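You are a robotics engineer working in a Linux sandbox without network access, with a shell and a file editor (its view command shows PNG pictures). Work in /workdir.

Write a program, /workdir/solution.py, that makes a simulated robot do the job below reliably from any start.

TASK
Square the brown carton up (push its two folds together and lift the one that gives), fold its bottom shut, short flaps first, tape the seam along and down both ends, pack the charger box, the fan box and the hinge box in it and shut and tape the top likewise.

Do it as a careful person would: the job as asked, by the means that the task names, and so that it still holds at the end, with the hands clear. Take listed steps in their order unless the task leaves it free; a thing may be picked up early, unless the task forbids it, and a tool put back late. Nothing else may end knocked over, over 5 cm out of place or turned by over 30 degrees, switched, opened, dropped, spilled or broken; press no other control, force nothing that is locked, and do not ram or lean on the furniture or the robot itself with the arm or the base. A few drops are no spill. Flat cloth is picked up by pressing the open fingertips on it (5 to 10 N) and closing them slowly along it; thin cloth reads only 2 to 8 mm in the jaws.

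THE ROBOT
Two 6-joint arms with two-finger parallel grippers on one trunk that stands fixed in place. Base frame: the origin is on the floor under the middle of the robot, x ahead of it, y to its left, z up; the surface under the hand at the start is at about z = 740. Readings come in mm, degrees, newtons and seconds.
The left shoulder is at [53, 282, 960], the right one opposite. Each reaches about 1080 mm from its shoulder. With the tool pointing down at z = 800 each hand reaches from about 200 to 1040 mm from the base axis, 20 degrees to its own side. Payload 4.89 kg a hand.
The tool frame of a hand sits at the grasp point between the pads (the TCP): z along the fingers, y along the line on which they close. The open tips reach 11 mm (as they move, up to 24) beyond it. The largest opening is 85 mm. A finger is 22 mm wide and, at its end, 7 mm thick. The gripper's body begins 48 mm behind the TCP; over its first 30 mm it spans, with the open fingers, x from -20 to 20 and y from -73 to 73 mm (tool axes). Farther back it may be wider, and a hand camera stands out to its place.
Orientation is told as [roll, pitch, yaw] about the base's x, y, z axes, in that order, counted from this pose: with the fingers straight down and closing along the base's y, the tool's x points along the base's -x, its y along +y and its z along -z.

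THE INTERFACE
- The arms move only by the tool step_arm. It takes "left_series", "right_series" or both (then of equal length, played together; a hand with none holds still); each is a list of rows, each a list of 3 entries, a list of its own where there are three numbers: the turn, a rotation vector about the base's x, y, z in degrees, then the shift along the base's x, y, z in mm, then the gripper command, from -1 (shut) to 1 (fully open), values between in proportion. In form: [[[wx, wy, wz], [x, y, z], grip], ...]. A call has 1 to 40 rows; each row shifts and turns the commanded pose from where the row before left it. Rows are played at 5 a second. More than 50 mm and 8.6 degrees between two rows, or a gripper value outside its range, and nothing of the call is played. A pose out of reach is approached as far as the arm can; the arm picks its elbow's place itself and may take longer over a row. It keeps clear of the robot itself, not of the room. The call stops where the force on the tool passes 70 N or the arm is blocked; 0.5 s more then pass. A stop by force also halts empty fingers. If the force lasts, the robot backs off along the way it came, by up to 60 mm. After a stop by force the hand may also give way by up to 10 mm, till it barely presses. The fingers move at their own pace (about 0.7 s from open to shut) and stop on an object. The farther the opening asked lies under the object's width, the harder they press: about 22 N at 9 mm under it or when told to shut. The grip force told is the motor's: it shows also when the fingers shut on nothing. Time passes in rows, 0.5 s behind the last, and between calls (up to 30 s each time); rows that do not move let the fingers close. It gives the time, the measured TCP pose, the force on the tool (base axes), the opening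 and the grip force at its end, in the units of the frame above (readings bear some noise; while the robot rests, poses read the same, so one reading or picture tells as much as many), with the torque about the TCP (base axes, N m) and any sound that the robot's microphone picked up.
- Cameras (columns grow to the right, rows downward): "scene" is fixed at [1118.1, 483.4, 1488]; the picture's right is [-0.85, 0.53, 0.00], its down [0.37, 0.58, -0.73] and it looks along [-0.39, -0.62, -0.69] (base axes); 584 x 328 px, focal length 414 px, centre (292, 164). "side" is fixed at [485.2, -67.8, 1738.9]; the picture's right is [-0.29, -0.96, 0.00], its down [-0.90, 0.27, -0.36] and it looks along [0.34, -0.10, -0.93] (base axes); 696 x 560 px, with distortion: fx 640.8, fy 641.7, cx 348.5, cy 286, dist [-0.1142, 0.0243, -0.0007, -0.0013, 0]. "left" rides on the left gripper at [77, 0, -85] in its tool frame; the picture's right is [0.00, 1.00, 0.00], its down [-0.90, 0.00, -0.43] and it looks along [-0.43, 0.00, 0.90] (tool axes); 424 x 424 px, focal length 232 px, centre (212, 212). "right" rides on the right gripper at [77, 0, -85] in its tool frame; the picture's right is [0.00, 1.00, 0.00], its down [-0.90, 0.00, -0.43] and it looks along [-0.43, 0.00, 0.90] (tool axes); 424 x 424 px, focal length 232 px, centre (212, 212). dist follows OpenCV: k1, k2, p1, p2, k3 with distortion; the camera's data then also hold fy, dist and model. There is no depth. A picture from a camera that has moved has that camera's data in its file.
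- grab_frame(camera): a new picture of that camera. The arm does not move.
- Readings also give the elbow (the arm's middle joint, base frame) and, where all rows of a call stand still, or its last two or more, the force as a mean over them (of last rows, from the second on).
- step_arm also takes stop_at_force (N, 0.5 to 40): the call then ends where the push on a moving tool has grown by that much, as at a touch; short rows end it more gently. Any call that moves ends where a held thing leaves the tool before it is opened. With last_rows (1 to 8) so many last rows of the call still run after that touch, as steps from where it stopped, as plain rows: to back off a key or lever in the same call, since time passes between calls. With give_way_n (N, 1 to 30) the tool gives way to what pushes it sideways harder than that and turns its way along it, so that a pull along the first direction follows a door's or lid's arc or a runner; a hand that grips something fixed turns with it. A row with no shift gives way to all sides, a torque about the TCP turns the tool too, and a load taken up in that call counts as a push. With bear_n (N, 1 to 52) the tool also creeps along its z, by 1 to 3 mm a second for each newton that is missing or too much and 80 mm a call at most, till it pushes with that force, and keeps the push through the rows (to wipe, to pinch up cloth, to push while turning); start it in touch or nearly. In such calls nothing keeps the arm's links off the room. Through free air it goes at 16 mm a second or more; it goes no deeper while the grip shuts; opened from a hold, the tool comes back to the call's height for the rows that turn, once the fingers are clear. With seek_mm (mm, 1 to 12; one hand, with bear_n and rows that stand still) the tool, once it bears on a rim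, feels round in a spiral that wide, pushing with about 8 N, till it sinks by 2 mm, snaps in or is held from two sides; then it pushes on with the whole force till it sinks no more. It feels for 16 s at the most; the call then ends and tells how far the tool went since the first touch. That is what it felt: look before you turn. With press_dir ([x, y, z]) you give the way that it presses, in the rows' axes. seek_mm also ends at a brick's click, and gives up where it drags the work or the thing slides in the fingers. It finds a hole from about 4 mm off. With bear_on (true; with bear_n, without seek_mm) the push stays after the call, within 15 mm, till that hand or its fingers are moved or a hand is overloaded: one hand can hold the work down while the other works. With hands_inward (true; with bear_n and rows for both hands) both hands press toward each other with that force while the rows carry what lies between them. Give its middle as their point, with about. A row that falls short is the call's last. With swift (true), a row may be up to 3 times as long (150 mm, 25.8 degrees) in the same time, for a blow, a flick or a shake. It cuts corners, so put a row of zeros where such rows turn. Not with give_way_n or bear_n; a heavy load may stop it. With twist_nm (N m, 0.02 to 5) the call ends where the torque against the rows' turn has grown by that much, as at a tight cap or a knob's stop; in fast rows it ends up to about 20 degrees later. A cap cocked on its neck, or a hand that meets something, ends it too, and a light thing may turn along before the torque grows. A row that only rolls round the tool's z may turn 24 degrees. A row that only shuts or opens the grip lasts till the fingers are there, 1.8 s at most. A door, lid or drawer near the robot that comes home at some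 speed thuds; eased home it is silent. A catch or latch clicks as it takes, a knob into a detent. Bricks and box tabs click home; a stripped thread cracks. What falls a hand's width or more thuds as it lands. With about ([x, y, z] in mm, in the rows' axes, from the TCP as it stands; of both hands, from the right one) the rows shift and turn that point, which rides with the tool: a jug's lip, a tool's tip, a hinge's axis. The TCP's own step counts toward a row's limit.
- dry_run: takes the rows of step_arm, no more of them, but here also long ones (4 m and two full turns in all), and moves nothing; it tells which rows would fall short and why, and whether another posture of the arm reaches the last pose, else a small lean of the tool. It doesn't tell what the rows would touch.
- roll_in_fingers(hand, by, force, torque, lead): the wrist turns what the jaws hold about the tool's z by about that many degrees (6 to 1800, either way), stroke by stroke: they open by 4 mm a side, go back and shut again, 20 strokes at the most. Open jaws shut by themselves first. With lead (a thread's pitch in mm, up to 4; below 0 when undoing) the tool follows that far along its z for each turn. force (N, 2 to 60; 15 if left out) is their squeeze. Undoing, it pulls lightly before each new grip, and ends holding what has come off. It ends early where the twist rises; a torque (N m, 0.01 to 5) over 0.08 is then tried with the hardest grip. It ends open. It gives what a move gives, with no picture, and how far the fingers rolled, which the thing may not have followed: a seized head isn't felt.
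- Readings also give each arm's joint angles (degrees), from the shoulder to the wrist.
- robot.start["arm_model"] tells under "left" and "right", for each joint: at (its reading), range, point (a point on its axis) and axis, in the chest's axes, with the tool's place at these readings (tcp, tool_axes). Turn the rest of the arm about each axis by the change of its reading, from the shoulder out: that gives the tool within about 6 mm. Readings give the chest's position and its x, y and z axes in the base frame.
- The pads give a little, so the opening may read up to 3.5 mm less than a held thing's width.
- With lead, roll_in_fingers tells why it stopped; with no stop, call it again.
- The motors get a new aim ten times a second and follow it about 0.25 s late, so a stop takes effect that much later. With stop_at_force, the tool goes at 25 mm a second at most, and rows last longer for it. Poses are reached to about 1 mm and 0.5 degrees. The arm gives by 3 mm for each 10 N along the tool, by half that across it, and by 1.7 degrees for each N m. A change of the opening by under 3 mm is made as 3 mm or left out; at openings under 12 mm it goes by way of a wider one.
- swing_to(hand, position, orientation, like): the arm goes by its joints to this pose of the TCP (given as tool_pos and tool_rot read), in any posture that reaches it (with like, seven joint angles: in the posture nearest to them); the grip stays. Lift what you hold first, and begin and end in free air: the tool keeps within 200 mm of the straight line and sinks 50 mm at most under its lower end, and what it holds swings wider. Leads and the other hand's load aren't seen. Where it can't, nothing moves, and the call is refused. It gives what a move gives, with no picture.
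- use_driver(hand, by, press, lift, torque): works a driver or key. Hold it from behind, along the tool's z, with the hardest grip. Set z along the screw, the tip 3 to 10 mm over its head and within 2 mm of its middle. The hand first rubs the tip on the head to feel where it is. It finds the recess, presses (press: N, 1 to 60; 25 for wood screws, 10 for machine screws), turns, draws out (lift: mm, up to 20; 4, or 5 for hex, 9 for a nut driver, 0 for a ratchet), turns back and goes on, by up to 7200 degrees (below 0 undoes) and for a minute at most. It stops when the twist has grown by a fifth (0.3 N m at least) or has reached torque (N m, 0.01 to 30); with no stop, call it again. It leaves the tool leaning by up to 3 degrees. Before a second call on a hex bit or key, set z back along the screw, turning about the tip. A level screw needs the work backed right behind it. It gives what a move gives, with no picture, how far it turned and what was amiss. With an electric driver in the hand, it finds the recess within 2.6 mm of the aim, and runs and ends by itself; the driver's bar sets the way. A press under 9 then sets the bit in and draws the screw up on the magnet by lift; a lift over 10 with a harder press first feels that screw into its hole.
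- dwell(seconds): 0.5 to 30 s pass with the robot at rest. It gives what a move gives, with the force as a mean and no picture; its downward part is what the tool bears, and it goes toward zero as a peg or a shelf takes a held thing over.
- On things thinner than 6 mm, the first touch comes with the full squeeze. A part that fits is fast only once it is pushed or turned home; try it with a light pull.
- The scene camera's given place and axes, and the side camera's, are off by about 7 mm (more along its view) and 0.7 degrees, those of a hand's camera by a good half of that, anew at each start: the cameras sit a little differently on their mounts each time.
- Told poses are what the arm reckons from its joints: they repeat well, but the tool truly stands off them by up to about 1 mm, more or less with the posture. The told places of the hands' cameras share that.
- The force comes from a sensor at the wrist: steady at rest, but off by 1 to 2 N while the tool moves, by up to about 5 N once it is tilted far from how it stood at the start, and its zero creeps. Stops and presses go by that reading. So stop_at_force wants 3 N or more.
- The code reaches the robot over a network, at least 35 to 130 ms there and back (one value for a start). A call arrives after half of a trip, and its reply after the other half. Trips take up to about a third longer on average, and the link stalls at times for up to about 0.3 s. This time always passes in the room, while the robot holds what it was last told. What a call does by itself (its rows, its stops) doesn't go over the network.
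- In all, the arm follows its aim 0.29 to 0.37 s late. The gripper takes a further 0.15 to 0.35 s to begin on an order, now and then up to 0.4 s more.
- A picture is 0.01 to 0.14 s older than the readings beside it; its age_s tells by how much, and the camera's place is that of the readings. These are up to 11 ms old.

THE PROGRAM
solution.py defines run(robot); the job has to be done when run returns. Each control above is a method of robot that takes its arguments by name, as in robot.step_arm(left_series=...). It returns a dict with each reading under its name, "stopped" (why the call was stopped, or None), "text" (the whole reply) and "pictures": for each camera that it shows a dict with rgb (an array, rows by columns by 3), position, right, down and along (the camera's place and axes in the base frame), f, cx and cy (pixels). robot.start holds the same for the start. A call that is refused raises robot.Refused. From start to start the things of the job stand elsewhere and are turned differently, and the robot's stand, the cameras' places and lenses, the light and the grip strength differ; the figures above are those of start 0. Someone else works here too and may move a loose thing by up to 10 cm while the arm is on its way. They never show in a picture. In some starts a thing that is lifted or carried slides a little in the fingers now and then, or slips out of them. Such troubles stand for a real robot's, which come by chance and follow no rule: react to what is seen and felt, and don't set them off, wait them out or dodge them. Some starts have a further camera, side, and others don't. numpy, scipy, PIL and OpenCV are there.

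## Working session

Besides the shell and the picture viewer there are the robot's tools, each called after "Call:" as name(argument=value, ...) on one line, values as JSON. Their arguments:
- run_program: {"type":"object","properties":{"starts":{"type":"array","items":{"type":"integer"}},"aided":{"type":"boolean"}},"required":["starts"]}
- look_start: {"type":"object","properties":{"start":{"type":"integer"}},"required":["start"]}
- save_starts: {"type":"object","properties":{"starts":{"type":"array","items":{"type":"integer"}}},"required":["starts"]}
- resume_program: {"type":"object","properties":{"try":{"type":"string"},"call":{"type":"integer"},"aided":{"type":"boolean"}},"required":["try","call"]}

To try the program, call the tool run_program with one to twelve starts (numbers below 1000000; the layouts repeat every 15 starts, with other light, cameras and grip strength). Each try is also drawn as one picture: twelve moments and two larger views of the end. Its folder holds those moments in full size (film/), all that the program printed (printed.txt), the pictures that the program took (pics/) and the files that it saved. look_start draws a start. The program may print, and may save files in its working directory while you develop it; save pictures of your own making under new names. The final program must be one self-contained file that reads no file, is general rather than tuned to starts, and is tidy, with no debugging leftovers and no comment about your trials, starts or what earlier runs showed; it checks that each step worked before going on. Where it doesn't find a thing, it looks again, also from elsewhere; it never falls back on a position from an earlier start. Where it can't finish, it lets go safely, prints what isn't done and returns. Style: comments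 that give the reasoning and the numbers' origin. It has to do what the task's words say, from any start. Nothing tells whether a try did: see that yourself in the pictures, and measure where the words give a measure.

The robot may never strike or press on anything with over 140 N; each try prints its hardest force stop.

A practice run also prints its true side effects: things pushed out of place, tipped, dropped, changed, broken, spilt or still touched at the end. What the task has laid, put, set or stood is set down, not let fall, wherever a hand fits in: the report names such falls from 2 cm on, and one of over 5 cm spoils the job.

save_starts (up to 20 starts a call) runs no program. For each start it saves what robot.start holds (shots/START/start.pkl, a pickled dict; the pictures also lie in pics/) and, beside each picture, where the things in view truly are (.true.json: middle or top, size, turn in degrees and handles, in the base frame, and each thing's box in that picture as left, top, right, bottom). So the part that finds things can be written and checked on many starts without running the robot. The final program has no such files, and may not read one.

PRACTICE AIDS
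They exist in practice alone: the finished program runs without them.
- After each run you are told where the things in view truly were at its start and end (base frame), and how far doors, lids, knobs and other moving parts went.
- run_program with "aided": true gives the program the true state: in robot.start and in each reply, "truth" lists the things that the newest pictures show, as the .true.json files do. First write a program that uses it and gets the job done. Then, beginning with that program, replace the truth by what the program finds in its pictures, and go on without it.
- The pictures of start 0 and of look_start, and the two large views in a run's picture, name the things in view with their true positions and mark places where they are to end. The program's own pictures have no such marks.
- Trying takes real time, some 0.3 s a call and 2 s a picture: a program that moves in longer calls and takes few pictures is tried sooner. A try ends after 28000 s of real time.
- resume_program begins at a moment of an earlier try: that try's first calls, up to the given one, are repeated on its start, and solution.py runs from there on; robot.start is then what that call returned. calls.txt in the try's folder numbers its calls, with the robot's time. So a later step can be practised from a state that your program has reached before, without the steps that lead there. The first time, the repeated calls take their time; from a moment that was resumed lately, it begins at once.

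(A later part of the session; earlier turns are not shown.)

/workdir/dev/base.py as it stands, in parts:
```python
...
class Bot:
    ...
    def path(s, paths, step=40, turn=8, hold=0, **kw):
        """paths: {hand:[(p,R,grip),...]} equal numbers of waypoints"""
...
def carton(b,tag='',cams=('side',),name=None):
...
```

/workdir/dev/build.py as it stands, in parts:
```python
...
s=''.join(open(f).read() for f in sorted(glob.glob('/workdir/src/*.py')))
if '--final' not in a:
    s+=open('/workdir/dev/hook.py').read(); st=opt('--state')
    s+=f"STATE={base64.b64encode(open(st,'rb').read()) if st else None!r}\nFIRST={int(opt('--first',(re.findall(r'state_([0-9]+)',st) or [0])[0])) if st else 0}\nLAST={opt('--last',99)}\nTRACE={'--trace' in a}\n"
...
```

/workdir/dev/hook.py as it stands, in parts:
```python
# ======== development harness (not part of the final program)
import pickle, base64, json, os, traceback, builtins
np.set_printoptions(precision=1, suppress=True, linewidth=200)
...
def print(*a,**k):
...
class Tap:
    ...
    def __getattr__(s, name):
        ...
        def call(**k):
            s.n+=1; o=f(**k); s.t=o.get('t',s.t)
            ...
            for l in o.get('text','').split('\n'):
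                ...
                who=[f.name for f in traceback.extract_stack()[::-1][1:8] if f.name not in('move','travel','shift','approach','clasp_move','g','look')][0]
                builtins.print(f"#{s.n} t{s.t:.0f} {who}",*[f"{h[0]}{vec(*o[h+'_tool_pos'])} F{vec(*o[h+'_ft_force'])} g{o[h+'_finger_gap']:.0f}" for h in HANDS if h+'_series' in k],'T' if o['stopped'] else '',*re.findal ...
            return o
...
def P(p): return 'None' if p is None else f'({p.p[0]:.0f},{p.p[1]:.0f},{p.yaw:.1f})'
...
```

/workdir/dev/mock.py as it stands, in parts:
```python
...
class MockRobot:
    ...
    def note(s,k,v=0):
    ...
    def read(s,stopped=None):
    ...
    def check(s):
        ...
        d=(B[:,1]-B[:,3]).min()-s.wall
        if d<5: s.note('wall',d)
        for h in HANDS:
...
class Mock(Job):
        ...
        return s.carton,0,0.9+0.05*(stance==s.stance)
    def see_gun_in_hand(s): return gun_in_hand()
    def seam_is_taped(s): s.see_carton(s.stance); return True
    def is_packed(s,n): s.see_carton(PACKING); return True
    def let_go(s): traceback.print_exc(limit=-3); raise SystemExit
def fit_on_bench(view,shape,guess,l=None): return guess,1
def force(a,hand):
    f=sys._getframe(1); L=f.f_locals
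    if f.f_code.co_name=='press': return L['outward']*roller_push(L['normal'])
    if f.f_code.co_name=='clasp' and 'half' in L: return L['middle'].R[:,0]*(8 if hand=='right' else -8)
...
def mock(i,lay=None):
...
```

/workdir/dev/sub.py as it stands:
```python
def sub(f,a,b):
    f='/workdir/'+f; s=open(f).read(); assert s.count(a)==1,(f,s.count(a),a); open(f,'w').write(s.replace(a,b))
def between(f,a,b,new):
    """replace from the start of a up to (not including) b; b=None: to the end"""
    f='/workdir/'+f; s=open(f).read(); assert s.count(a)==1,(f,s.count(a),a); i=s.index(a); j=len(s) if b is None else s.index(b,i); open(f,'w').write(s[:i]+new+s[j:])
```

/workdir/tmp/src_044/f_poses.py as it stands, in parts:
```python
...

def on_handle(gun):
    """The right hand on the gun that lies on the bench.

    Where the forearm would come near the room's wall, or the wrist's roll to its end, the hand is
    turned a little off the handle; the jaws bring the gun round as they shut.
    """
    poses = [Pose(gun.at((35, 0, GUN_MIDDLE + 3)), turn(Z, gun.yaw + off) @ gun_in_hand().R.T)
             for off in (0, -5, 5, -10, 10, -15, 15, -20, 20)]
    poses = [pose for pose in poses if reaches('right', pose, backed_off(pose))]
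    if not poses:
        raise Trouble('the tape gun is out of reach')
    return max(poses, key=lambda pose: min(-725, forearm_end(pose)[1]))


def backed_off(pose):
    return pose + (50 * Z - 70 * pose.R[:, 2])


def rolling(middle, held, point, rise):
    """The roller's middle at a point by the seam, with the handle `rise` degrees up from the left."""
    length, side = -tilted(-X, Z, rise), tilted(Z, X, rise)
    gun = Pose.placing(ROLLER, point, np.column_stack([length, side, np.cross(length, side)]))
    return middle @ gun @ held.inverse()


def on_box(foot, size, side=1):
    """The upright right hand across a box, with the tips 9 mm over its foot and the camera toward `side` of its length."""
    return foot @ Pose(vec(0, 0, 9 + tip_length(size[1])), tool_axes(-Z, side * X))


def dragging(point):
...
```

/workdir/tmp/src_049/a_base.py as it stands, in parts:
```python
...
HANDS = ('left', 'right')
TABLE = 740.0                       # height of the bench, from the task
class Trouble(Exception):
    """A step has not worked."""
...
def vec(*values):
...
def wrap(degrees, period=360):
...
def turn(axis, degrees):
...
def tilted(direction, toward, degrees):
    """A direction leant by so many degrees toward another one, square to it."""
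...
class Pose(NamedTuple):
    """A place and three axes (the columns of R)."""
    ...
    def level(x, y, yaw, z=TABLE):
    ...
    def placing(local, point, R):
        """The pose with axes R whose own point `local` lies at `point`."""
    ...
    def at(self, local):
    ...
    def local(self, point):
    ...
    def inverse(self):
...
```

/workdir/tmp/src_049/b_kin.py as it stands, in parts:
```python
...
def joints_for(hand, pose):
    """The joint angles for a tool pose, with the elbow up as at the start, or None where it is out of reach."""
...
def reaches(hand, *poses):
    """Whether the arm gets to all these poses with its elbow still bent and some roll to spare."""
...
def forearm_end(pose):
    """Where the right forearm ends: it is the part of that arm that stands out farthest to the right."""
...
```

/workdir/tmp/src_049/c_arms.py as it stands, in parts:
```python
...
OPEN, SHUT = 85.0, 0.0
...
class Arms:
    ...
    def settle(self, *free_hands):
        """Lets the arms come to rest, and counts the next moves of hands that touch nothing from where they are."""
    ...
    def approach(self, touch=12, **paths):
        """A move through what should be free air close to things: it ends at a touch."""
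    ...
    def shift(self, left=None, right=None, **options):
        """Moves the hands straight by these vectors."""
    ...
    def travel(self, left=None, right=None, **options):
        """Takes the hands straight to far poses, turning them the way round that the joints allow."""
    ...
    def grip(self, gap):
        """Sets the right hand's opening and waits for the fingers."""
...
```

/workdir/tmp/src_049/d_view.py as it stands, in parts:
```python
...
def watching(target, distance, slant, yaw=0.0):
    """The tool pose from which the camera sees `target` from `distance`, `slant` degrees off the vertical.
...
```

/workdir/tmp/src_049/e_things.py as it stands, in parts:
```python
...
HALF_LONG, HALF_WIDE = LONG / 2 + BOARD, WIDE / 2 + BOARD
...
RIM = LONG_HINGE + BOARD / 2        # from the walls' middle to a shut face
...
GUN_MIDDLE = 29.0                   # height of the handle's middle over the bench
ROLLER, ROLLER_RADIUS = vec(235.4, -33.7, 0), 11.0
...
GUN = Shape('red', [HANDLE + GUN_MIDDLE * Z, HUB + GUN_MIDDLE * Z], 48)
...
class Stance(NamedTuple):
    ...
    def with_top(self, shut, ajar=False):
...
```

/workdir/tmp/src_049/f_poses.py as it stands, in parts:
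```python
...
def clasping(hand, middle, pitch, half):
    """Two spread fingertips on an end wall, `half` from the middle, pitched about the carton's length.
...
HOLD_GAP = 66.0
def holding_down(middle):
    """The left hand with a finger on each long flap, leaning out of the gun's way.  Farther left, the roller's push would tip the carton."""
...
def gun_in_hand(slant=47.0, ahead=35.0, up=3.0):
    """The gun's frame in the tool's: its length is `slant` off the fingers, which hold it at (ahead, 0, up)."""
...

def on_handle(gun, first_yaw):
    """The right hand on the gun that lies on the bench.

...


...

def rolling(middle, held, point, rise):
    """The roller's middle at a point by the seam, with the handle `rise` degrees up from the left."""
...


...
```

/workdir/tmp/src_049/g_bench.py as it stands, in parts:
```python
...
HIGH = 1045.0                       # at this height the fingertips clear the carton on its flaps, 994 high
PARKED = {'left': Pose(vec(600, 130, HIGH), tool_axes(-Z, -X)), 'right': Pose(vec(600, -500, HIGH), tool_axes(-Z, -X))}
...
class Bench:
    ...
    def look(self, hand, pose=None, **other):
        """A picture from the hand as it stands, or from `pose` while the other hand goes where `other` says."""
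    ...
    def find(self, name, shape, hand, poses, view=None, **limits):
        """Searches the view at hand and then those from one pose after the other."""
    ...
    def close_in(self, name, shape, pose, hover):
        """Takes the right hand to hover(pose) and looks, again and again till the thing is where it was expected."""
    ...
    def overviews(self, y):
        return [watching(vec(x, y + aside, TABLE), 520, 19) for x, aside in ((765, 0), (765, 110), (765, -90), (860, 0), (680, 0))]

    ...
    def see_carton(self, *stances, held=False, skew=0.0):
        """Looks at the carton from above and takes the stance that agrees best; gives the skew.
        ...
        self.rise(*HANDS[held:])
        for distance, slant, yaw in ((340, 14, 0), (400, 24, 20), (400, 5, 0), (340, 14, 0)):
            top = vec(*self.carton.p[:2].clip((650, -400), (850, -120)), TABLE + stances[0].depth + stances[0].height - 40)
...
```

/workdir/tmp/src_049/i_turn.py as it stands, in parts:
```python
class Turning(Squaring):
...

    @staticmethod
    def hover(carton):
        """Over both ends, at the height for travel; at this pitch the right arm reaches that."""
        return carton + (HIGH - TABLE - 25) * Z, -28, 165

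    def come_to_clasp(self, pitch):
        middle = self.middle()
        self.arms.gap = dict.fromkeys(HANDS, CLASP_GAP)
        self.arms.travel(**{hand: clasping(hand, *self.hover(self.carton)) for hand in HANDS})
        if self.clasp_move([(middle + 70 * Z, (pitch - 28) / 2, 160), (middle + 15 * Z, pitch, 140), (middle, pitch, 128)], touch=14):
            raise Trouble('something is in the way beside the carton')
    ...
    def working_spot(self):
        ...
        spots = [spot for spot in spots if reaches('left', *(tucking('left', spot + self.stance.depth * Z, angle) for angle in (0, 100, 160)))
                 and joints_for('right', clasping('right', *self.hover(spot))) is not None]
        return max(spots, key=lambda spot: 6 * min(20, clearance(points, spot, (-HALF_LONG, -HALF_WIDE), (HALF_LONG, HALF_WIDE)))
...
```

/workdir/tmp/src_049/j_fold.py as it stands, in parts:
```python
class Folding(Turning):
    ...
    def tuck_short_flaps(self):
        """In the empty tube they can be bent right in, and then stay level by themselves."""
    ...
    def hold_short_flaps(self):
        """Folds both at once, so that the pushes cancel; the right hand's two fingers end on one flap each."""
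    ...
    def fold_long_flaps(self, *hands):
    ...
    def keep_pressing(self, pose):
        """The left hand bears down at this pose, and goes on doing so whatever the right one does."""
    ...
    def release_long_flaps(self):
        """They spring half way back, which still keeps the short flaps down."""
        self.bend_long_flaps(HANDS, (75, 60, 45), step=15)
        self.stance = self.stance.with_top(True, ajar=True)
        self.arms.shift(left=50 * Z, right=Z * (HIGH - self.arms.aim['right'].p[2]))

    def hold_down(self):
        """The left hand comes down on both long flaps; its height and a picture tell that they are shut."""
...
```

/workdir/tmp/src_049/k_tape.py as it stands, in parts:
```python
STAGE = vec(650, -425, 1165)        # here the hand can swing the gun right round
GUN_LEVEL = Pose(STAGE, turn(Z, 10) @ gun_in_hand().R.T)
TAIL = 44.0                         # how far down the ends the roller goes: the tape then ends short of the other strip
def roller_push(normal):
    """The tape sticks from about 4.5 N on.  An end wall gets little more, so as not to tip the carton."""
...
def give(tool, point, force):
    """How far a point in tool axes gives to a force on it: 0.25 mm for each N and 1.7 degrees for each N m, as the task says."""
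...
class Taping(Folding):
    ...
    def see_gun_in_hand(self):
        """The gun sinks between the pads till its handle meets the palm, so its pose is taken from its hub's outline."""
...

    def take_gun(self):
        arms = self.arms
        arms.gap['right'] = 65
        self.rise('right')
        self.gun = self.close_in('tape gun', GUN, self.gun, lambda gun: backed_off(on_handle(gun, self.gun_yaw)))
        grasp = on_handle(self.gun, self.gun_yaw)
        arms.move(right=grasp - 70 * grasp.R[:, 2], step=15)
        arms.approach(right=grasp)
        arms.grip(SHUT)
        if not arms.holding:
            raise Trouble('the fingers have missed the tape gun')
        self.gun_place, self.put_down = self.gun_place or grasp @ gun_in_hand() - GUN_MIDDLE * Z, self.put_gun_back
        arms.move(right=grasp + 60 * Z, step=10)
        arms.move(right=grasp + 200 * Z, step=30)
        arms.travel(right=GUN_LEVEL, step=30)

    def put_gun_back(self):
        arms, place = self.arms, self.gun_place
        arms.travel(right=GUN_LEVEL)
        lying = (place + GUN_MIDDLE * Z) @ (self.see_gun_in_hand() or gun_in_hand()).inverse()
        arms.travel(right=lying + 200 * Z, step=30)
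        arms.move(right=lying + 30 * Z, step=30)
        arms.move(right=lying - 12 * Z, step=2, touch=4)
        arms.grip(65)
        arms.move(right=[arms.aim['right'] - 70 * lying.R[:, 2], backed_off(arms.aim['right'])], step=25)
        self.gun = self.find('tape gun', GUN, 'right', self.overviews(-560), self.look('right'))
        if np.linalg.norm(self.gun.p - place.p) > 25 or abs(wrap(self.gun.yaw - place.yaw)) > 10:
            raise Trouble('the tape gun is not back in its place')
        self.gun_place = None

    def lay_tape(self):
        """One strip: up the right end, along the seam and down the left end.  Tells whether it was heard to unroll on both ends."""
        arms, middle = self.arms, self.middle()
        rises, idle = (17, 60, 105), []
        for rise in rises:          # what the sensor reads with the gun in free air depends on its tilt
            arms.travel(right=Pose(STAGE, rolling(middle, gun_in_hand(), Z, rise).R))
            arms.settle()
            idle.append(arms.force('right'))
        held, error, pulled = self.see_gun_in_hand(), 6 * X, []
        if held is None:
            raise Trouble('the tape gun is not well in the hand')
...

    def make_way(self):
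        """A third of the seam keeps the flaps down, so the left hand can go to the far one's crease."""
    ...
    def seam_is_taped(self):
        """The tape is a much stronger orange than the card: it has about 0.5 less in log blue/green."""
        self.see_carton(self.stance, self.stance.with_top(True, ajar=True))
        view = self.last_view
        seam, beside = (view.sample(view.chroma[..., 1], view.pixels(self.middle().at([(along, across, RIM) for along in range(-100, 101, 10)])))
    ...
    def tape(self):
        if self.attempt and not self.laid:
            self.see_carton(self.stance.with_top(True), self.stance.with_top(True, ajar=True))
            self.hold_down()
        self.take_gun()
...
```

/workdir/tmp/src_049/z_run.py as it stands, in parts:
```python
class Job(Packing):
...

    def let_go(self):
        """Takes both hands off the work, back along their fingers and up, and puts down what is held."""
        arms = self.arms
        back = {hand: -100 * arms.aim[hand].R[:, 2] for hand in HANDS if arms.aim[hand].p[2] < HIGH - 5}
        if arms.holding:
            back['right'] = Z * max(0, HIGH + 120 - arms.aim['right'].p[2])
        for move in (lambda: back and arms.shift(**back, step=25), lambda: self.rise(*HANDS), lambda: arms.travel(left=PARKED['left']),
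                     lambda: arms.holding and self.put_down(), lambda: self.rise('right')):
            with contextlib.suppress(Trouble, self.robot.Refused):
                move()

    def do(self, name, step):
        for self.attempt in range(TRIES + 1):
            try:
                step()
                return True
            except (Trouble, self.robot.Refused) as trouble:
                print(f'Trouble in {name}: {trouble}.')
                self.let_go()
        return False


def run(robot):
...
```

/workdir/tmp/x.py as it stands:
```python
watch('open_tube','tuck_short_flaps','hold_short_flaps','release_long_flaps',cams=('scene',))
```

View /workdir/tmp/a.png

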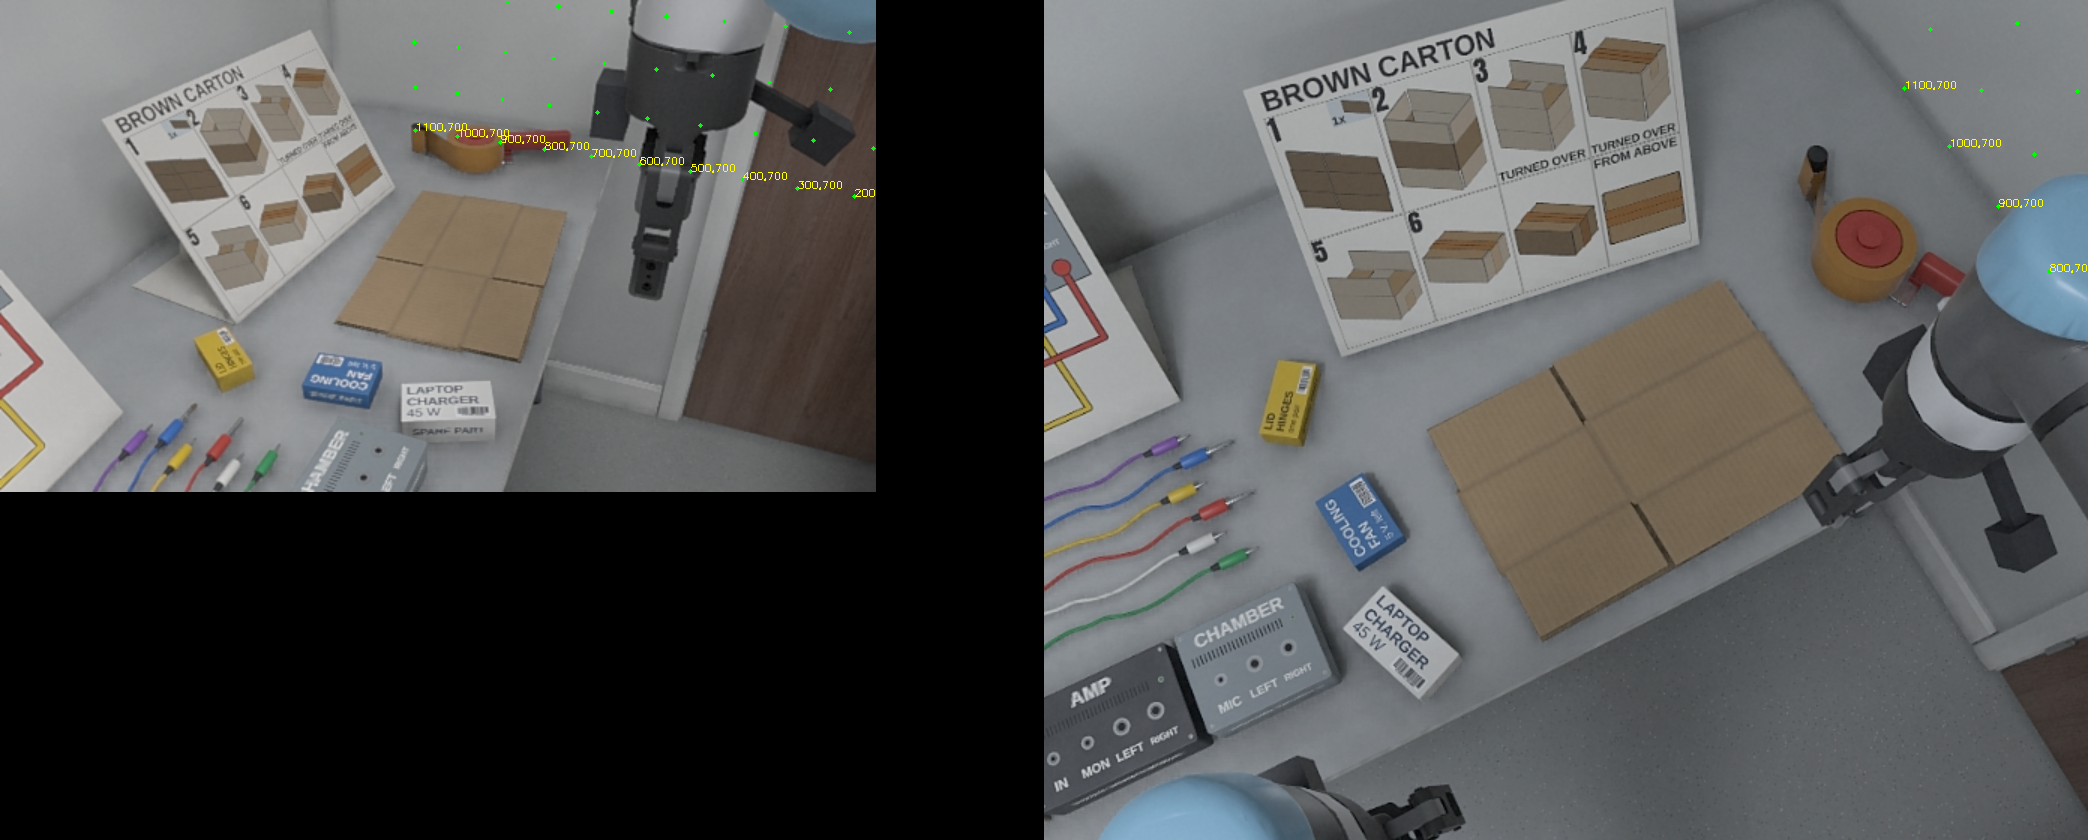

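```bash
cd /workdir && cat > tmp/ed.py <<'E'
import sys; sys.path.insert(0,'dev')
from sub import *
# ---- poses
between('src/f_poses.py','def on_handle(','def rolling(','''def on_handle(gun):
    """The right hand on the gun that lies on the bench."""
    return gun @ (gun_in_hand().inverse() + GUN_MIDDLE * Z)


def brought_round(gun, first_yaw):
    """How the gun is to lie between the jaws.

    The room's wall can be as near as y = -795.  Where the forearm would come near that, or the wrist's roll to its
    end, the hand comes turned and the jaws bring the gun round, by at most 20 degrees from `first_yaw`.
    """
    neck = 64 * X
    guns = [Pose.placing(neck, gun.at(neck), turn(Z, gun.yaw + off)) for off in (0, -5, 5, -10, 10, -15, 15, -20, 20)
            if abs(gun.yaw + off - first_yaw) < max(21, abs(gun.yaw - first_yaw) + 1)]
    guns = [gun for gun in guns if reaches('right', on_handle(gun), on_handle(gun) - 70 * on_handle(gun).R[:, 2])]
    if not guns:
        raise Trouble('the tape gun is out of reach')
    return max(guns, key=lambda gun: min(-715, forearm_end(on_handle(gun))[1]))


def off_wall(pose):
    """Higher up, things stand out from that wall, so there the right forearm keeps another 30 mm from it."""
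    return pose + Y * max(0, -685 - forearm_end(pose)[1]) if joints_for('right', pose) is not None else pose


def backed_off(pose):
    return off_wall(pose + (50 * Z - 70 * pose.R[:, 2]))


''')
# ---- bench
sub('src/g_bench.py','''        return [watching(vec(x, y + aside, TABLE), 520, 19) for x, aside in ((765, 0), (765, 110), (765, -90), (860, 0), (680, 0))]''',
'''        return [off_wall(watching(vec(x, y + aside, TABLE), 520, 19)) for x, aside in ((765, 0), (765, 110), (765, -90), (860, 0), (680, 0))]''')
sub('src/g_bench.py','''        for distance, slant, yaw in ((340, 14, 0), (400, 24, 20), (400, 5, 0), (340, 14, 0)):''','''        for distance, slant, yaw in ((340, 14, 0), (400, 24, 20), (420, 20, 0), (340, 14, 0)):''')
# ---- fold
between('src/j_fold.py','    def hold_down(self)',None,'''    def see_top(self):
        self.see_carton(self.stance.with_top(True, ajar=True), self.stance.with_top(True), self.stance.with_top(False))

    def hold_down(self):
        """The left hand comes down on both long flaps; its height and a picture tell that they are shut.

        Half open, their edges are 48 mm apart, so the hand comes wide open and narrows once they are well down.
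        """
        if not self.stance.shut[1]:
            raise Trouble('the long flaps stand up')
        arms, hold = self.arms, holding_down(self.middle())
        arms.gap['left'] = OPEN
        arms.travel(left=hold + 75 * Z, right=PARKED['right'])
        arms.move(left=hold + 14 * Z, step=8)
        arms.gap['left'] = HOLD_GAP
        arms.move(left=hold + 3 * Z, step=3)
        self.keep_pressing(hold)
        if abs(arms.pose('left').p[2] - hold.p[2]) > 7:
            raise Trouble('the flaps do not come down')
        self.see_carton(self.stance.with_top(True), held=True)
        if abs(self.carton.local(hold.p)[1]) > 14:
            raise Trouble('the fingers are not on one flap each')

    def fold(self):
        """Short flaps, long flaps; it ends with the left hand holding them."""
        if self.attempt:
            self.see_top()
        if not self.stance.shut[1]:
            if self.stance.shut[0]:
                self.hold_short_flaps()
                for hand in HANDS:
                    self.fold_long_flaps(hand)
            else:                   # the empty tube stands on its flaps, which a push from one side would bend
                self.tuck_short_flaps()
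                self.fold_long_flaps(*HANDS)
            self.release_long_flaps()
            self.see_top()
        self.hold_down()
''')
sub('src/j_fold.py','''        self.stance = self.stance.with_top(True, ajar=True)
        self.arms.shift(left=50''','''        self.arms.shift(left=50''')
# ---- tape
between('src/k_tape.py','    def take_gun(self)','    def make_way(','''    def take_gun(self):
        arms = self.arms
        arms.gap['right'] = OPEN
        self.rise('right')
        self.gun = self.close_in('tape gun', GUN, self.gun, lambda gun: backed_off(on_handle(brought_round(gun, self.gun_yaw))))
        gun = brought_round(self.gun, self.gun_yaw)
        grasp = on_handle(gun)
        arms.move(right=grasp - 70 * grasp.R[:, 2], step=15)
        arms.approach(right=grasp)
        arms.grip(SHUT)
        if not arms.holding:
            raise Trouble('the fingers have missed the tape gun')
        self.gun_place, self.put_down = self.gun_place or gun, self.put_gun_back
        arms.move(right=grasp + 60 * Z, step=10)
        arms.move(right=[off_wall(grasp + 100 * Z), off_wall(grasp + 200 * Z)], step=30)
        arms.travel(right=GUN_LEVEL, step=30)

    def put_gun_back(self):
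        arms, place = self.arms, self.gun_place
        arms.travel(right=GUN_LEVEL)
        lying = (place + GUN_MIDDLE * Z) @ (self.see_gun_in_hand() or gun_in_hand()).inverse()
        arms.travel(right=off_wall(lying + 200 * Z), step=30)
        arms.move(right=[off_wall(lying + 100 * Z), lying + 30 * Z], step=30)
        arms.move(right=lying - 12 * Z, step=2, touch=4)
        arms.grip(65)
        arms.move(right=[arms.aim['right'] - 70 * lying.R[:, 2], backed_off(arms.aim['right'])], step=25)
        self.gun = self.find('tape gun', GUN, 'right', self.overviews(-560), self.look('right'))
        if np.linalg.norm(self.gun.p - place.p) > 25 or abs(wrap(self.gun.yaw - place.yaw)) > 8:
            raise Trouble('the tape gun is not back in its place')
        self.gun_place = None

    def lay_tape(self):
        """One strip: up the right end, along the seam and down the left end.  Tells whether it was heard to unroll on both ends."""
        arms, middle = self.arms, self.middle()
        rises, idle = (17, 60, 105), []
        for rise in rises:          # what the sensor reads with the gun in free air depends on its tilt
            arms.travel(right=Pose(STAGE, rolling(middle, gun_in_hand(), Z, rise).R))
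            arms.settle()
            idle.append(arms.force('right'))
        held, error, pulled = gun_in_hand(), 6 * X, []

        def look_at_gun():
            nonlocal held
            held = self.see_gun_in_hand()
            if held is None:
                raise Trouble('the tape gun is not well in the hand')

        def roll(*touches):
            poses = [rolling(middle, held, point + ROLLER_RADIUS * normal + error, rise) for point, normal, rise in touches]
            arms.move(right=[pose - give(pose, held.at(ROLLER), middle.R @ normal * roller_push(normal))
                             for pose, (_, normal, _) in zip(poses, touches)], step=8, swing=4, still=3)

        def press(point, normal, rise):
            """Rolls on to a point of the card, and corrects the carton's place till the roller presses as it should."""
            outward, wanted = middle.R @ normal, roller_push(normal)
            for _ in range(12):
                roll((point, normal, rise))
                force = arms.force('right') - [np.interp(rise, rises, part) for part in np.transpose(idle)]
                if not normal[2] and force[2] > 5:      # it rides on the edge, not on the end wall
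                    error[:] += 3 * normal
                elif 0.85 * wanted < force @ outward < wanted + 2:
                    return
                else:
                    error[:] += normal * np.clip((force @ outward - wanted) * give(arms.aim['right'], held.at(ROLLER), outward) @ outward, -4, 4)
            raise Trouble('the roller does not find the carton')

        def along_seam(*stations):
            """The gun may have slid in the fingers on the way, so at the last station it is looked at again."""
            for along, rise in stations:
                press(vec(along, 0, RIM), Z, rise)
            look_at_gun()
            press(vec(along, 0, RIM), Z, rise)

        def round_edge(side, angles, rises):
            roll(*[(vec(side * HALF_LONG, 0, RIM), tilted(side * X, Z, angle), rise) for angle, rise in zip(angles, rises)])

        def along_end(side, depths, rise):
            press(vec(side * HALF_LONG, 0, RIM - depths[0]), side * X, rise)
            arms.heard = ''
            for depth in depths[1:]:
                press(vec(side * HALF_LONG, 0, RIM - depth), side * X, rise)
            pulled.append('rip' in arms.heard)

        arms.travel(right=rolling(middle, held, vec(HALF_LONG + 32, 0, RIM + 70), 105))
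        look_at_gun()
        arms.move(right=[rolling(middle, held, vec(HALF_LONG + 28, 0, RIM + height), 105) for height in (50, -TAIL)], step=25)
        along_end(1, (TAIL, 28, 10), 105)
        round_edge(1, (0, 30, 60, 90), (105, 105, 100, 92))
        along_seam((103, 88), (80, 85), (55, 85))
        self.make_way()
        along_seam((55, 85), (10, 85), (-40, 70), (-100, 40))
        error[0] -= 9               # the left end is not felt yet, so the roller goes wide round its edge
        round_edge(-1, (90, 60, 30, 0), (33, 27, 21, 17))
        along_end(-1, (9, 26, TAIL), 17)
        # Drawn off, the strip parts at the blade.
        arms.move(right=[rolling(middle, held, vec(-150, 0, RIM - TAIL), 25), rolling(middle, held, vec(-220, 0, RIM - 30), 60)], step=15, swing=6)
        clear = rolling(middle, held, vec(-200, -130, RIM + 60), 75)
        arms.move(right=[clear, Pose(STAGE, clear.R)], step=35)
        return all(pulled)

''')
sub('src/k_tape.py','''            self.see_carton(self.stance.with_top(True), self.stance.with_top(True, ajar=True))
            self.hold_down()''','''            self.see_top()
            self.hold_down()''')
sub('src/k_tape.py','''        self.see_carton(self.stance, self.stance.with_top(True, ajar=True))
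        view = self.last_view''','''        self.see_top()
        view = self.last_view''')
between('src/z_run.py','    def let_go(','    def do(','''    def let_go(self):
        """Takes both hands off the work, back along their fingers and up, and puts down what is held."""
        arms = self.arms

        def lift_load():            # first, while the left hand may still keep the carton in place
            if arms.holding:
                arms.move(right=off_wall(arms.aim['right'] + Z * max(0, HIGH + 120 - arms.aim['right'].p[2])), step=25)

        def back_off():
            back = {hand: arms.aim[hand] - 100 * arms.aim[hand].R[:, 2] for hand in HANDS if arms.aim[hand].p[2] < HIGH - 5}
            if 'right' in back:
                back['right'] = off_wall(back['right'])
            arms.gap['left'] = max(arms.gap['left'], 20)        # shut fingers may have a flap between them
            if back:
                arms.move(**back, step=25)

        for move in (lift_load, back_off, lambda: self.rise(*HANDS), lambda: arms.travel(left=PARKED['left']),
                     lambda: arms.holding and self.put_down(), lambda: self.rise('right')):
            with contextlib.suppress(Trouble, self.robot.Refused):
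                move()

''')
E
python3 tmp/ed.py && cat > tmp/t.py <<'E'
exec(open('dev/v.py').read())
for yaw in (-25,-30,-35,-42,-50):
  for x,y in ((740,-269),(790,-269),(790,-220),(700,-300)):
    c=Pose.level(x,y,yaw); s=''
    for h,p,half in ((280,-28,165),(280,-38,165),(280,-48,165),(240,-28,165),(240,-40,165),(127,-20,126),(127,-30,126),(53,-20,126)):
        q=[joints_for(hd,clasping(hd,c+h*Z,p,half)) for hd in HANDS]
        s+=' | '+' '.join('  -- ' if j is None else f'{j[2]:3.0f}/{abs(j[5]):3.0f}' for j in q)
    print(yaw,x,y,s)
E
python3 tmp/t.py
```

```text
-25 740 -269  |  62/ 15   --  |  59/ 15   --  |  55/ 17   --  |  66/ 15   --  |  61/ 16   3/171 |  67/ 14  33/175 |  63/ 13   --  |  69/ 14  38/175
-25 790 -269  |  55/ 12   --  |  52/ 12   --  |  48/ 12   --  |  59/ 12   --  |  54/ 12   --  |  59/ 11   --  |  55/ 10   --  |  61/ 11   -- 
-25 790 -220  |  66/  9   --  |  64/  8   --  |  61/  9   --  |  69/  9   --  |  66/  8   --  |  70/  8   --  |  66/  7   --  |  71/  8   -- 
-25 700 -300  |  60/ 19   --  |  55/ 21  23/169 |  51/ 23  30/161 |  63/ 19   --  |  58/ 21  32/168 |  66/ 18   --  |  61/ 18   --  |  67/ 18   -- 
-30 740 -269  |  68/  7   --  |  65/  7   --  |  63/  7  27/169 |  71/  7   --  |  68/  7   --  |  71/  7  41/171 |  68/  6   --  |  72/  7  45/171
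-30 790 -269  |  61/  4   --  |  59/  3   --  |  57/  2   --  |  64/  4   --  |  61/  3   --  |  63/  4   6/170 |  60/  3   --  |  65/  4  20/170
-30 790 -220  |  71/  1   --  |  69/  0   --  |  68/  1   --  |  74/  1   --  |  72/  0   --  |  73/  2  11/167 |  70/  0  28/172 |  74/  2  21/167
-30 700 -300  |  66/ 12   --  |  63/ 12  35/173 |  60/ 13  41/165 |  69/ 12   --  |  65/ 12  42/172 |  70/ 11  53/174 |  66/ 11   --  |  71/ 11  57/174
-35 740 -269  |  72/  0  17/172 |  71/  1   --  |  70/  3  40/174 |  75/  0  27/172 |  73/  2   --  |  74/  0  47/167 |  72/  1  55/173 |  76/  0  51/167
-35 790 -269  |  66/  3   --  |  65/  5   --  |  64/  7   --  |  69/  3   --  |  67/  5   --  |  67/  2  25/166 |  64/  4  37/172 |  68/  2  31/166
-35 790 -220  |  75/  6   --  |  74/  8   --  |  74/ 11   --  |  78/  6   --  |  77/  8  18/175 |  76/  5  27/163 |  74/  7  39/168 |  77/  5  33/163
-35 700 -300  |  71/  4   --  |  69/  4   --  |  67/  3  50/170 |  74/  4   --  |  71/  4   --  |  73/  4  59/170 |  70/  3   --  |  75/  4  62/170
-42 740 -269  |  77/ 10  36/167 |  77/ 12  46/172 |  77/ 16   --  |  80/ 10  42/167 |  79/ 13  52/173 |  78/  9  56/161 |  76/ 11  63/166 |  79/  9  59/161
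-42 790 -269  |  71/ 13   --  |  71/ 16  26/171 |  71/ 19   --  |  74/ 13  16/165 |  73/ 16  35/172 |  70/ 11  39/160 |  69/ 13  49/165 |  71/ 11  43/160
-42 790 -220  |  79/ 16   7/162 |  79/ 19  31/166 |  80/ 23  42/171 |  82/ 16  22/162 |  82/ 19  39/167 |  79/ 14  40/156 |  78/ 16  51/161 |  80/ 14  45/156
-42 700 -300  |  76/  6  48/170 |  76/  8   --  |  75/ 10   --  |  79/  6  53/170 |  78/  8   --  |  77/  5  66/164 |  76/  7  72/170 |  79/  5  69/164
-50 740 -269  |  82/ 21  51/159 |  82/ 24  60/164 |  83/ 29  67/169 |  84/ 21  55/159 |  85/ 25  65/165 |  81/ 19  65/154 |  80/ 21  73/159 |  82/ 19  68/154
-50 790 -269  |  75/ 23  33/158 |  76/ 27  45/162 |  76/ 32  54/167 |  77/ 23  39/158 |  78/ 28  51/163 |  73/ 21  51/153 |  73/ 23  60/157 |  74/ 21  54/153
-50 790 -220  |  82/ 26  36/154 |  84/ 30  49/158 |  85/ 35  58/161 |  85/ 26  42/154 |  86/ 31  55/159 |  81/ 24  53/149 |  81/ 26  62/153 |  82/ 24  56/149
-50 700 -300  |  81/ 17  59/163 |  82/ 20  67/169 |  82/ 24  73/175 |  84/ 17  64/163 |  84/ 21  72/170 |  81/ 15  73/158 |  80/ 17  80/163 |  82/ 15  76/158
```

```bash
cd /workdir && cat > tmp/ed.py <<'E'
import sys; sys.path.insert(0,'dev')
from sub import *
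between('src/i_turn.py','''    @staticmethod
    def hover(''','''    def come_to_clasp''','''    @staticmethod
    def hover(carton):
        """Over both ends at the height for travel or, if the right arm falls short of that, a little nearer and more across."""
        for ease in range(7):
            hover = Pose.level(carton.p[0] - 6 * ease, carton.p[1], carton.yaw - 3 * ease, HIGH - 25), -28, 165
            if joints_for('right', clasping('right', *hover)) is not None:
                break
        return hover

''')
sub('src/i_turn.py',"and joints_for('right', clasping('right', *self.hover(spot))) is not None]","and self.hover(spot)[0].p[0] == spot.p[0]]")
sub('dev/hook.py','''                builtins.print(f"#{s.n} t{s.t:.0f} {who}",''','''                f=sys._getframe()
                while f and f.f_code.co_name!='press': f=f.f_back
                if f: L=f.f_locals; who=f"press {L['point'][0]:.0f},{L['point'][2]-RIM:.0f} e{L['error'][::2]} f{(vec(*o['right_ft_force'])-[np.interp(L['rise'],L['rises'],q) for q in np.transpose(L['idle'])])@L['middle'].R}"
                builtins.print(f"#{s.n} t{s.t:.0f} {who}",''')
sub('dev/hook.py','import pickle, base64,','import sys, pickle, base64,')
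E
python3 tmp/ed.py && echo "watch('tuck_short_flaps','hold_short_flaps',cams=('scene',))" > tmp/x.py && python3 dev/build.py tmp/x.py && (for k in "0 1 2 3" "4 5 6 7" "8 9 10 11" "12 13 14"; do timeout 550 python3 dev/mock.py $k > "tmp/mock_${k%% *}.txt" 2>&1 & done; wait; cat tmp/mock_0.txt tmp/mock_4.txt tmp/mock_8.txt tmp/mock_12.txt | cut -c1-150); nproc
```

```text
built 1713 lines
Traceback (most recent call last):
  File "/workdir/src/z_run.py", line 36, in do
    step()
    ~~~~^^
  File "/workdir/src/j_fold.py", line 94, in fold
    self.hold_down()
    ~~~~~~~~~~~~~~^^
  File "/workdir/src/j_fold.py", line 66, in hold_down
    raise Trouble('the long flaps stand up')
Trouble: the long flaps stand up
Traceback (most recent call last):
  File "/workdir/src/z_run.py", line 36, in do
    step()
    ~~~~^^
  File "/workdir/src/j_fold.py", line 94, in fold
    self.hold_down()
    ~~~~~~~~~~~~~~^^
  File "/workdir/src/j_fold.py", line 66, in hold_down
    raise Trouble('the long flaps stand up')
Trouble: the long flaps stand up
Traceback (most recent call last):
  File "/workdir/src/z_run.py", line 36, in do
    step()
    ~~~~^^
  File "/workdir/src/j_fold.py", line 94, in fold
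    self.hold_down()
    ~~~~~~~~~~~~~~^^
  File "/workdir/src/j_fold.py", line 66, in hold_down
    raise Trouble('the long flaps stand up')
Trouble: the long flaps stand up
Traceback (most recent call last):
  File "/workdir/src/z_run.py", line 36, in do
    step()
    ~~~~^^
  File "/workdir/src/j_fold.py", line 94, in fold
    self.hold_down()
    ~~~~~~~~~~~~~~^^
  File "/workdir/src/j_fold.py", line 66, in hold_down
    raise Trouble('the long flaps stand up')
Trouble: the long flaps stand up
Trouble in folding the bottom: the long flaps stand up.
0 t203  733,-239,-80 715,-230,-42 FAILED
Trouble in folding the bottom: the long flaps stand up.
1 t204  734,-309,-80 715,-270,-38 FAILED
Trouble in folding the bottom: the long flaps stand up.
2 t203  731,-240,-80 718,-230,-42 FAILED
Trouble in folding the bottom: the long flaps stand up.
3 t207  733,-239,-80 715,-230,-42 FAILED
Traceback (most recent call last):
  File "/workdir/src/z_run.py", line 36, in do
    step()
    ~~~~^^
  File "/workdir/src/j_fold.py", line 94, in fold
    self.hold_down()
    ~~~~~~~~~~~~~~^^
  File "/workdir/src/j_fold.py", line 66, in hold_down
    raise Trouble('the long flaps stand up')
Trouble: the long flaps stand up
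Traceback (most recent call last):
  File "/workdir/src/z_run.py", line 36, in do
    step()
    ~~~~^^
  File "/workdir/src/j_fold.py", line 94, in fold
    self.hold_down()
    ~~~~~~~~~~~~~~^^
  File "/workdir/src/j_fold.py", line 66, in hold_down
    raise Trouble('the long flaps stand up')
Trouble: the long flaps stand up
Traceback (most recent call last):
  File "/workdir/src/z_run.py", line 36, in do
    step()
    ~~~~^^
  File "/workdir/src/j_fold.py", line 94, in fold
    self.hold_down()
    ~~~~~~~~~~~~~~^^
  File "/workdir/src/j_fold.py", line 66, in hold_down
    raise Trouble('the long flaps stand up')
Trouble: the long flaps stand up
Traceback (most recent call last):
  File "/workdir/src/z_run.py", line 36, in do
    step()
    ~~~~^^
  File "/workdir/src/j_fold.py", line 94, in fold
    self.hold_down()
    ~~~~~~~~~~~~~~^^
  File "/workdir/src/j_fold.py", line 66, in hold_down
    raise Trouble('the long flaps stand up')
Trouble: the long flaps stand up
Trouble in folding the bottom: the long flaps stand up.
4 t204  768,-239,-80 770,-230,-42 FAILED
Trouble in folding the bottom: the long flaps stand up.
5 t204  754,-239,-80 756,-230,-42 FAILED
Trouble in folding the bottom: the long flaps stand up.
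6 t206  730,-251,-88 715,-230,-42 FAILED
Trouble in folding the bottom: the long flaps stand up.
7 t207  734,-239,-80 716,-230,-42 FAILED
Traceback (most recent call last):
  File "/workdir/src/z_run.py", line 36, in do
    step()
    ~~~~^^
  File "/workdir/src/j_fold.py", line 94, in fold
    self.hold_down()
    ~~~~~~~~~~~~~~^^
  File "/workdir/src/j_fold.py", line 66, in hold_down
    raise Trouble('the long flaps stand up')
Trouble: the long flaps stand up
Traceback (most recent call last):
  File "/workdir/src/z_run.py", line 36, in do
    step()
    ~~~~^^
  File "/workdir/src/j_fold.py", line 94, in fold
    self.hold_down()
    ~~~~~~~~~~~~~~^^
  File "/workdir/src/j_fold.py", line 66, in hold_down
    raise Trouble('the long flaps stand up')
Trouble: the long flaps stand up
Traceback (most recent call last):
  File "/workdir/src/z_run.py", line 36, in do
    step()
    ~~~~^^
  File "/workdir/src/j_fold.py", line 94, in fold
    self.hold_down()
    ~~~~~~~~~~~~~~^^
  File "/workdir/src/j_fold.py", line 66, in hold_down
    raise Trouble('the long flaps stand up')
Trouble: the long flaps stand up
Traceback (most recent call last):
  File "/workdir/src/z_run.py", line 36, in do
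    step()
    ~~~~^^
  File "/workdir/src/j_fold.py", line 94, in fold
    self.hold_down()
    ~~~~~~~~~~~~~~^^
  File "/workdir/src/j_fold.py", line 66, in hold_down
    raise Trouble('the long flaps stand up')
Trouble: the long flaps stand up
Trouble in folding the bottom: the long flaps stand up.
8 t203  762,-239,-80 764,-230,-42 FAILED
Trouble in folding the bottom: the long flaps stand up.
9 t204  764,-239,-80 766,-230,-42 FAILED
Trouble in folding the bottom: the long flaps stand up.
10 t203  753,-260,-84 754,-230,-42 FAILED
Trouble in folding the bottom: the long flaps stand up.
11 t203  734,-239,-80 715,-230,-42 FAILED
Traceback (most recent call last):
  File "/workdir/src/z_run.py", line 36, in do
    step()
    ~~~~^^
  File "/workdir/src/j_fold.py", line 94, in fold
    self.hold_down()
    ~~~~~~~~~~~~~~^^
  File "/workdir/src/j_fold.py", line 66, in hold_down
    raise Trouble('the long flaps stand up')
Trouble: the long flaps stand up
Traceback (most recent call last):
  File "/workdir/src/z_run.py", line 36, in do
    step()
    ~~~~^^
  File "/workdir/src/j_fold.py", line 94, in fold
    self.hold_down()
    ~~~~~~~~~~~~~~^^
  File "/workdir/src/j_fold.py", line 66, in hold_down
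    raise Trouble('the long flaps stand up')
Trouble: the long flaps stand up
Traceback (most recent call last):
  File "/workdir/src/z_run.py", line 36, in do
    step()
    ~~~~^^
  File "/workdir/src/j_fold.py", line 94, in fold
    self.hold_down()
    ~~~~~~~~~~~~~~^^
  File "/workdir/src/j_fold.py", line 66, in hold_down
    raise Trouble('the long flaps stand up')
Trouble: the long flaps stand up
Trouble in folding the bottom: the long flaps stand up.
12 t204  734,-239,-80 715,-230,-42 FAILED
Trouble in folding the bottom: the long flaps stand up.
13 t204  734,-249,-80 718,-230,-42 FAILED
Trouble in folding the bottom: the long flaps stand up.
14 t203  734,-279,-80 716,-250,-38 FAILED
2
```

```bash
cd /workdir && python3 - <<'E'
import sys; sys.path.insert(0,'dev')
from sub import *
sub('dev/mock.py',"    def see_gun_in_hand(s)","    def release_long_flaps(s): super().release_long_flaps(); s.stance=s.stance.with_top(True,True)\n    def see_gun_in_hand(s)")
sub('dev/mock.py',"traceback.print_exc(limit=-3); raise SystemExit","print([f.name for f in traceback.extract_tb(sys.exc_info()[2])]); raise SystemExit")
sub('dev/mock.py',"return L['outward']*roller_push(L['normal'])","return L['outward']*L['wanted']")
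sub('dev/mock.py',"        if d<5: s.note('wall',d)","        if d<15: s.note('wall',d)\n        fe=forearm_end(s.P['right'])\n        if fe[2]>1000 and fe[1]-s.wall<100: s.note('switch',fe[1]-s.wall)")
E
(for k in "0 1 2 3 4 5 6" "7 8 9 10 11 12 13 14"; do timeout 570 python3 dev/mock.py $k > "tmp/mock_${k%% *}.txt" 2>&1 & done; wait; cat tmp/mock_0.txt tmp/mock_7.txt | cut -c1-90 | head -70)
```

```text
0 t859  733,-239,-80 715,-230,-42 725,-250,-80 715,-230,-42 drag hin [956.  53.]>[670.   1
1 t823  734,-309,-80 715,-270,-38 725,-320,-80 715,-230,-42 drag hin [996. -64.]>[820. -79
2 t821  731,-240,-80 718,-230,-42 725,-250,-80 718,-230,-42 drag hin [942.  69.]>[800.  -2
3 t849  733,-239,-80 715,-230,-42 725,-250,-80 715,-230,-42 drag fan [855.  14.]>[800.   -
4 t848  768,-239,-80 770,-230,-42 760,-250,-80 770,-230,-42 drag fan [852.  29.]>[820.  -2
5 t844  754,-239,-80 756,-230,-42 746,-250,-80 756,-230,-42 drag fan [870.  20.]>[820.  -2
6 t833  730,-251,-88 715,-230,-42 725,-260,-80 715,-230,-42 drag hin [938.  -6.]>[820.  -3
7 t851  734,-239,-80 716,-230,-42 725,-250,-80 716,-230,-42 drag fan [889.  37.]>[800.  -2
8 t849  762,-239,-80 764,-230,-42 754,-250,-80 764,-230,-42 drag fan [862.  31.]>[800.   5
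      wall take_gun<tape 12
      wall grip<take_gun 12
      wall put_gun_back<tape 12
      wall grip<put_gun_back 12
9 t829  764,-239,-80 766,-230,-42 756,-250,-80 766,-230,-42 drag hin [957.  44.]>[800.   6
10 t822  753,-260,-84 754,-230,-42 744,-270,-80 754,-230,-42 drag hin [951. -35.]>[820.  -
11 t843  734,-239,-80 715,-230,-42 725,-250,-80 715,-230,-42 drag fan [853.   1.]>[810. -1
12 t833  734,-239,-80 715,-230,-42 725,-250,-80 715,-230,-42 drag hin [955.  66.]>[800.   
13 t830  734,-249,-80 718,-230,-42 725,-260,-80 718,-230,-42 drag hin [999. -40.]>[820.  -
14 t849  734,-279,-80 716,-250,-38 725,-290,-80 716,-230,-42 drag fan [869. -68.]>[820.  -
```

```bash
cd /workdir && ls runs/049_start17/film | tr '\n' ' '; python3 -c "
import cv2; im=cv2.imread('runs/049_start17/film.png'); print(im.shape)"; ls runs/049_start17/pics | tail -4
```

```text
00_0s.png 01_40s.png 02_70s.png 03_102s.png 04_157s.png 05_211s.png 06_292s.png 07_405s.png 08_562s.png 09_663s.png 10_764s.png 11_890s.png (1000, 1280, 3)
427_right.json
427_right.png
431_right.json
431_right.png
```

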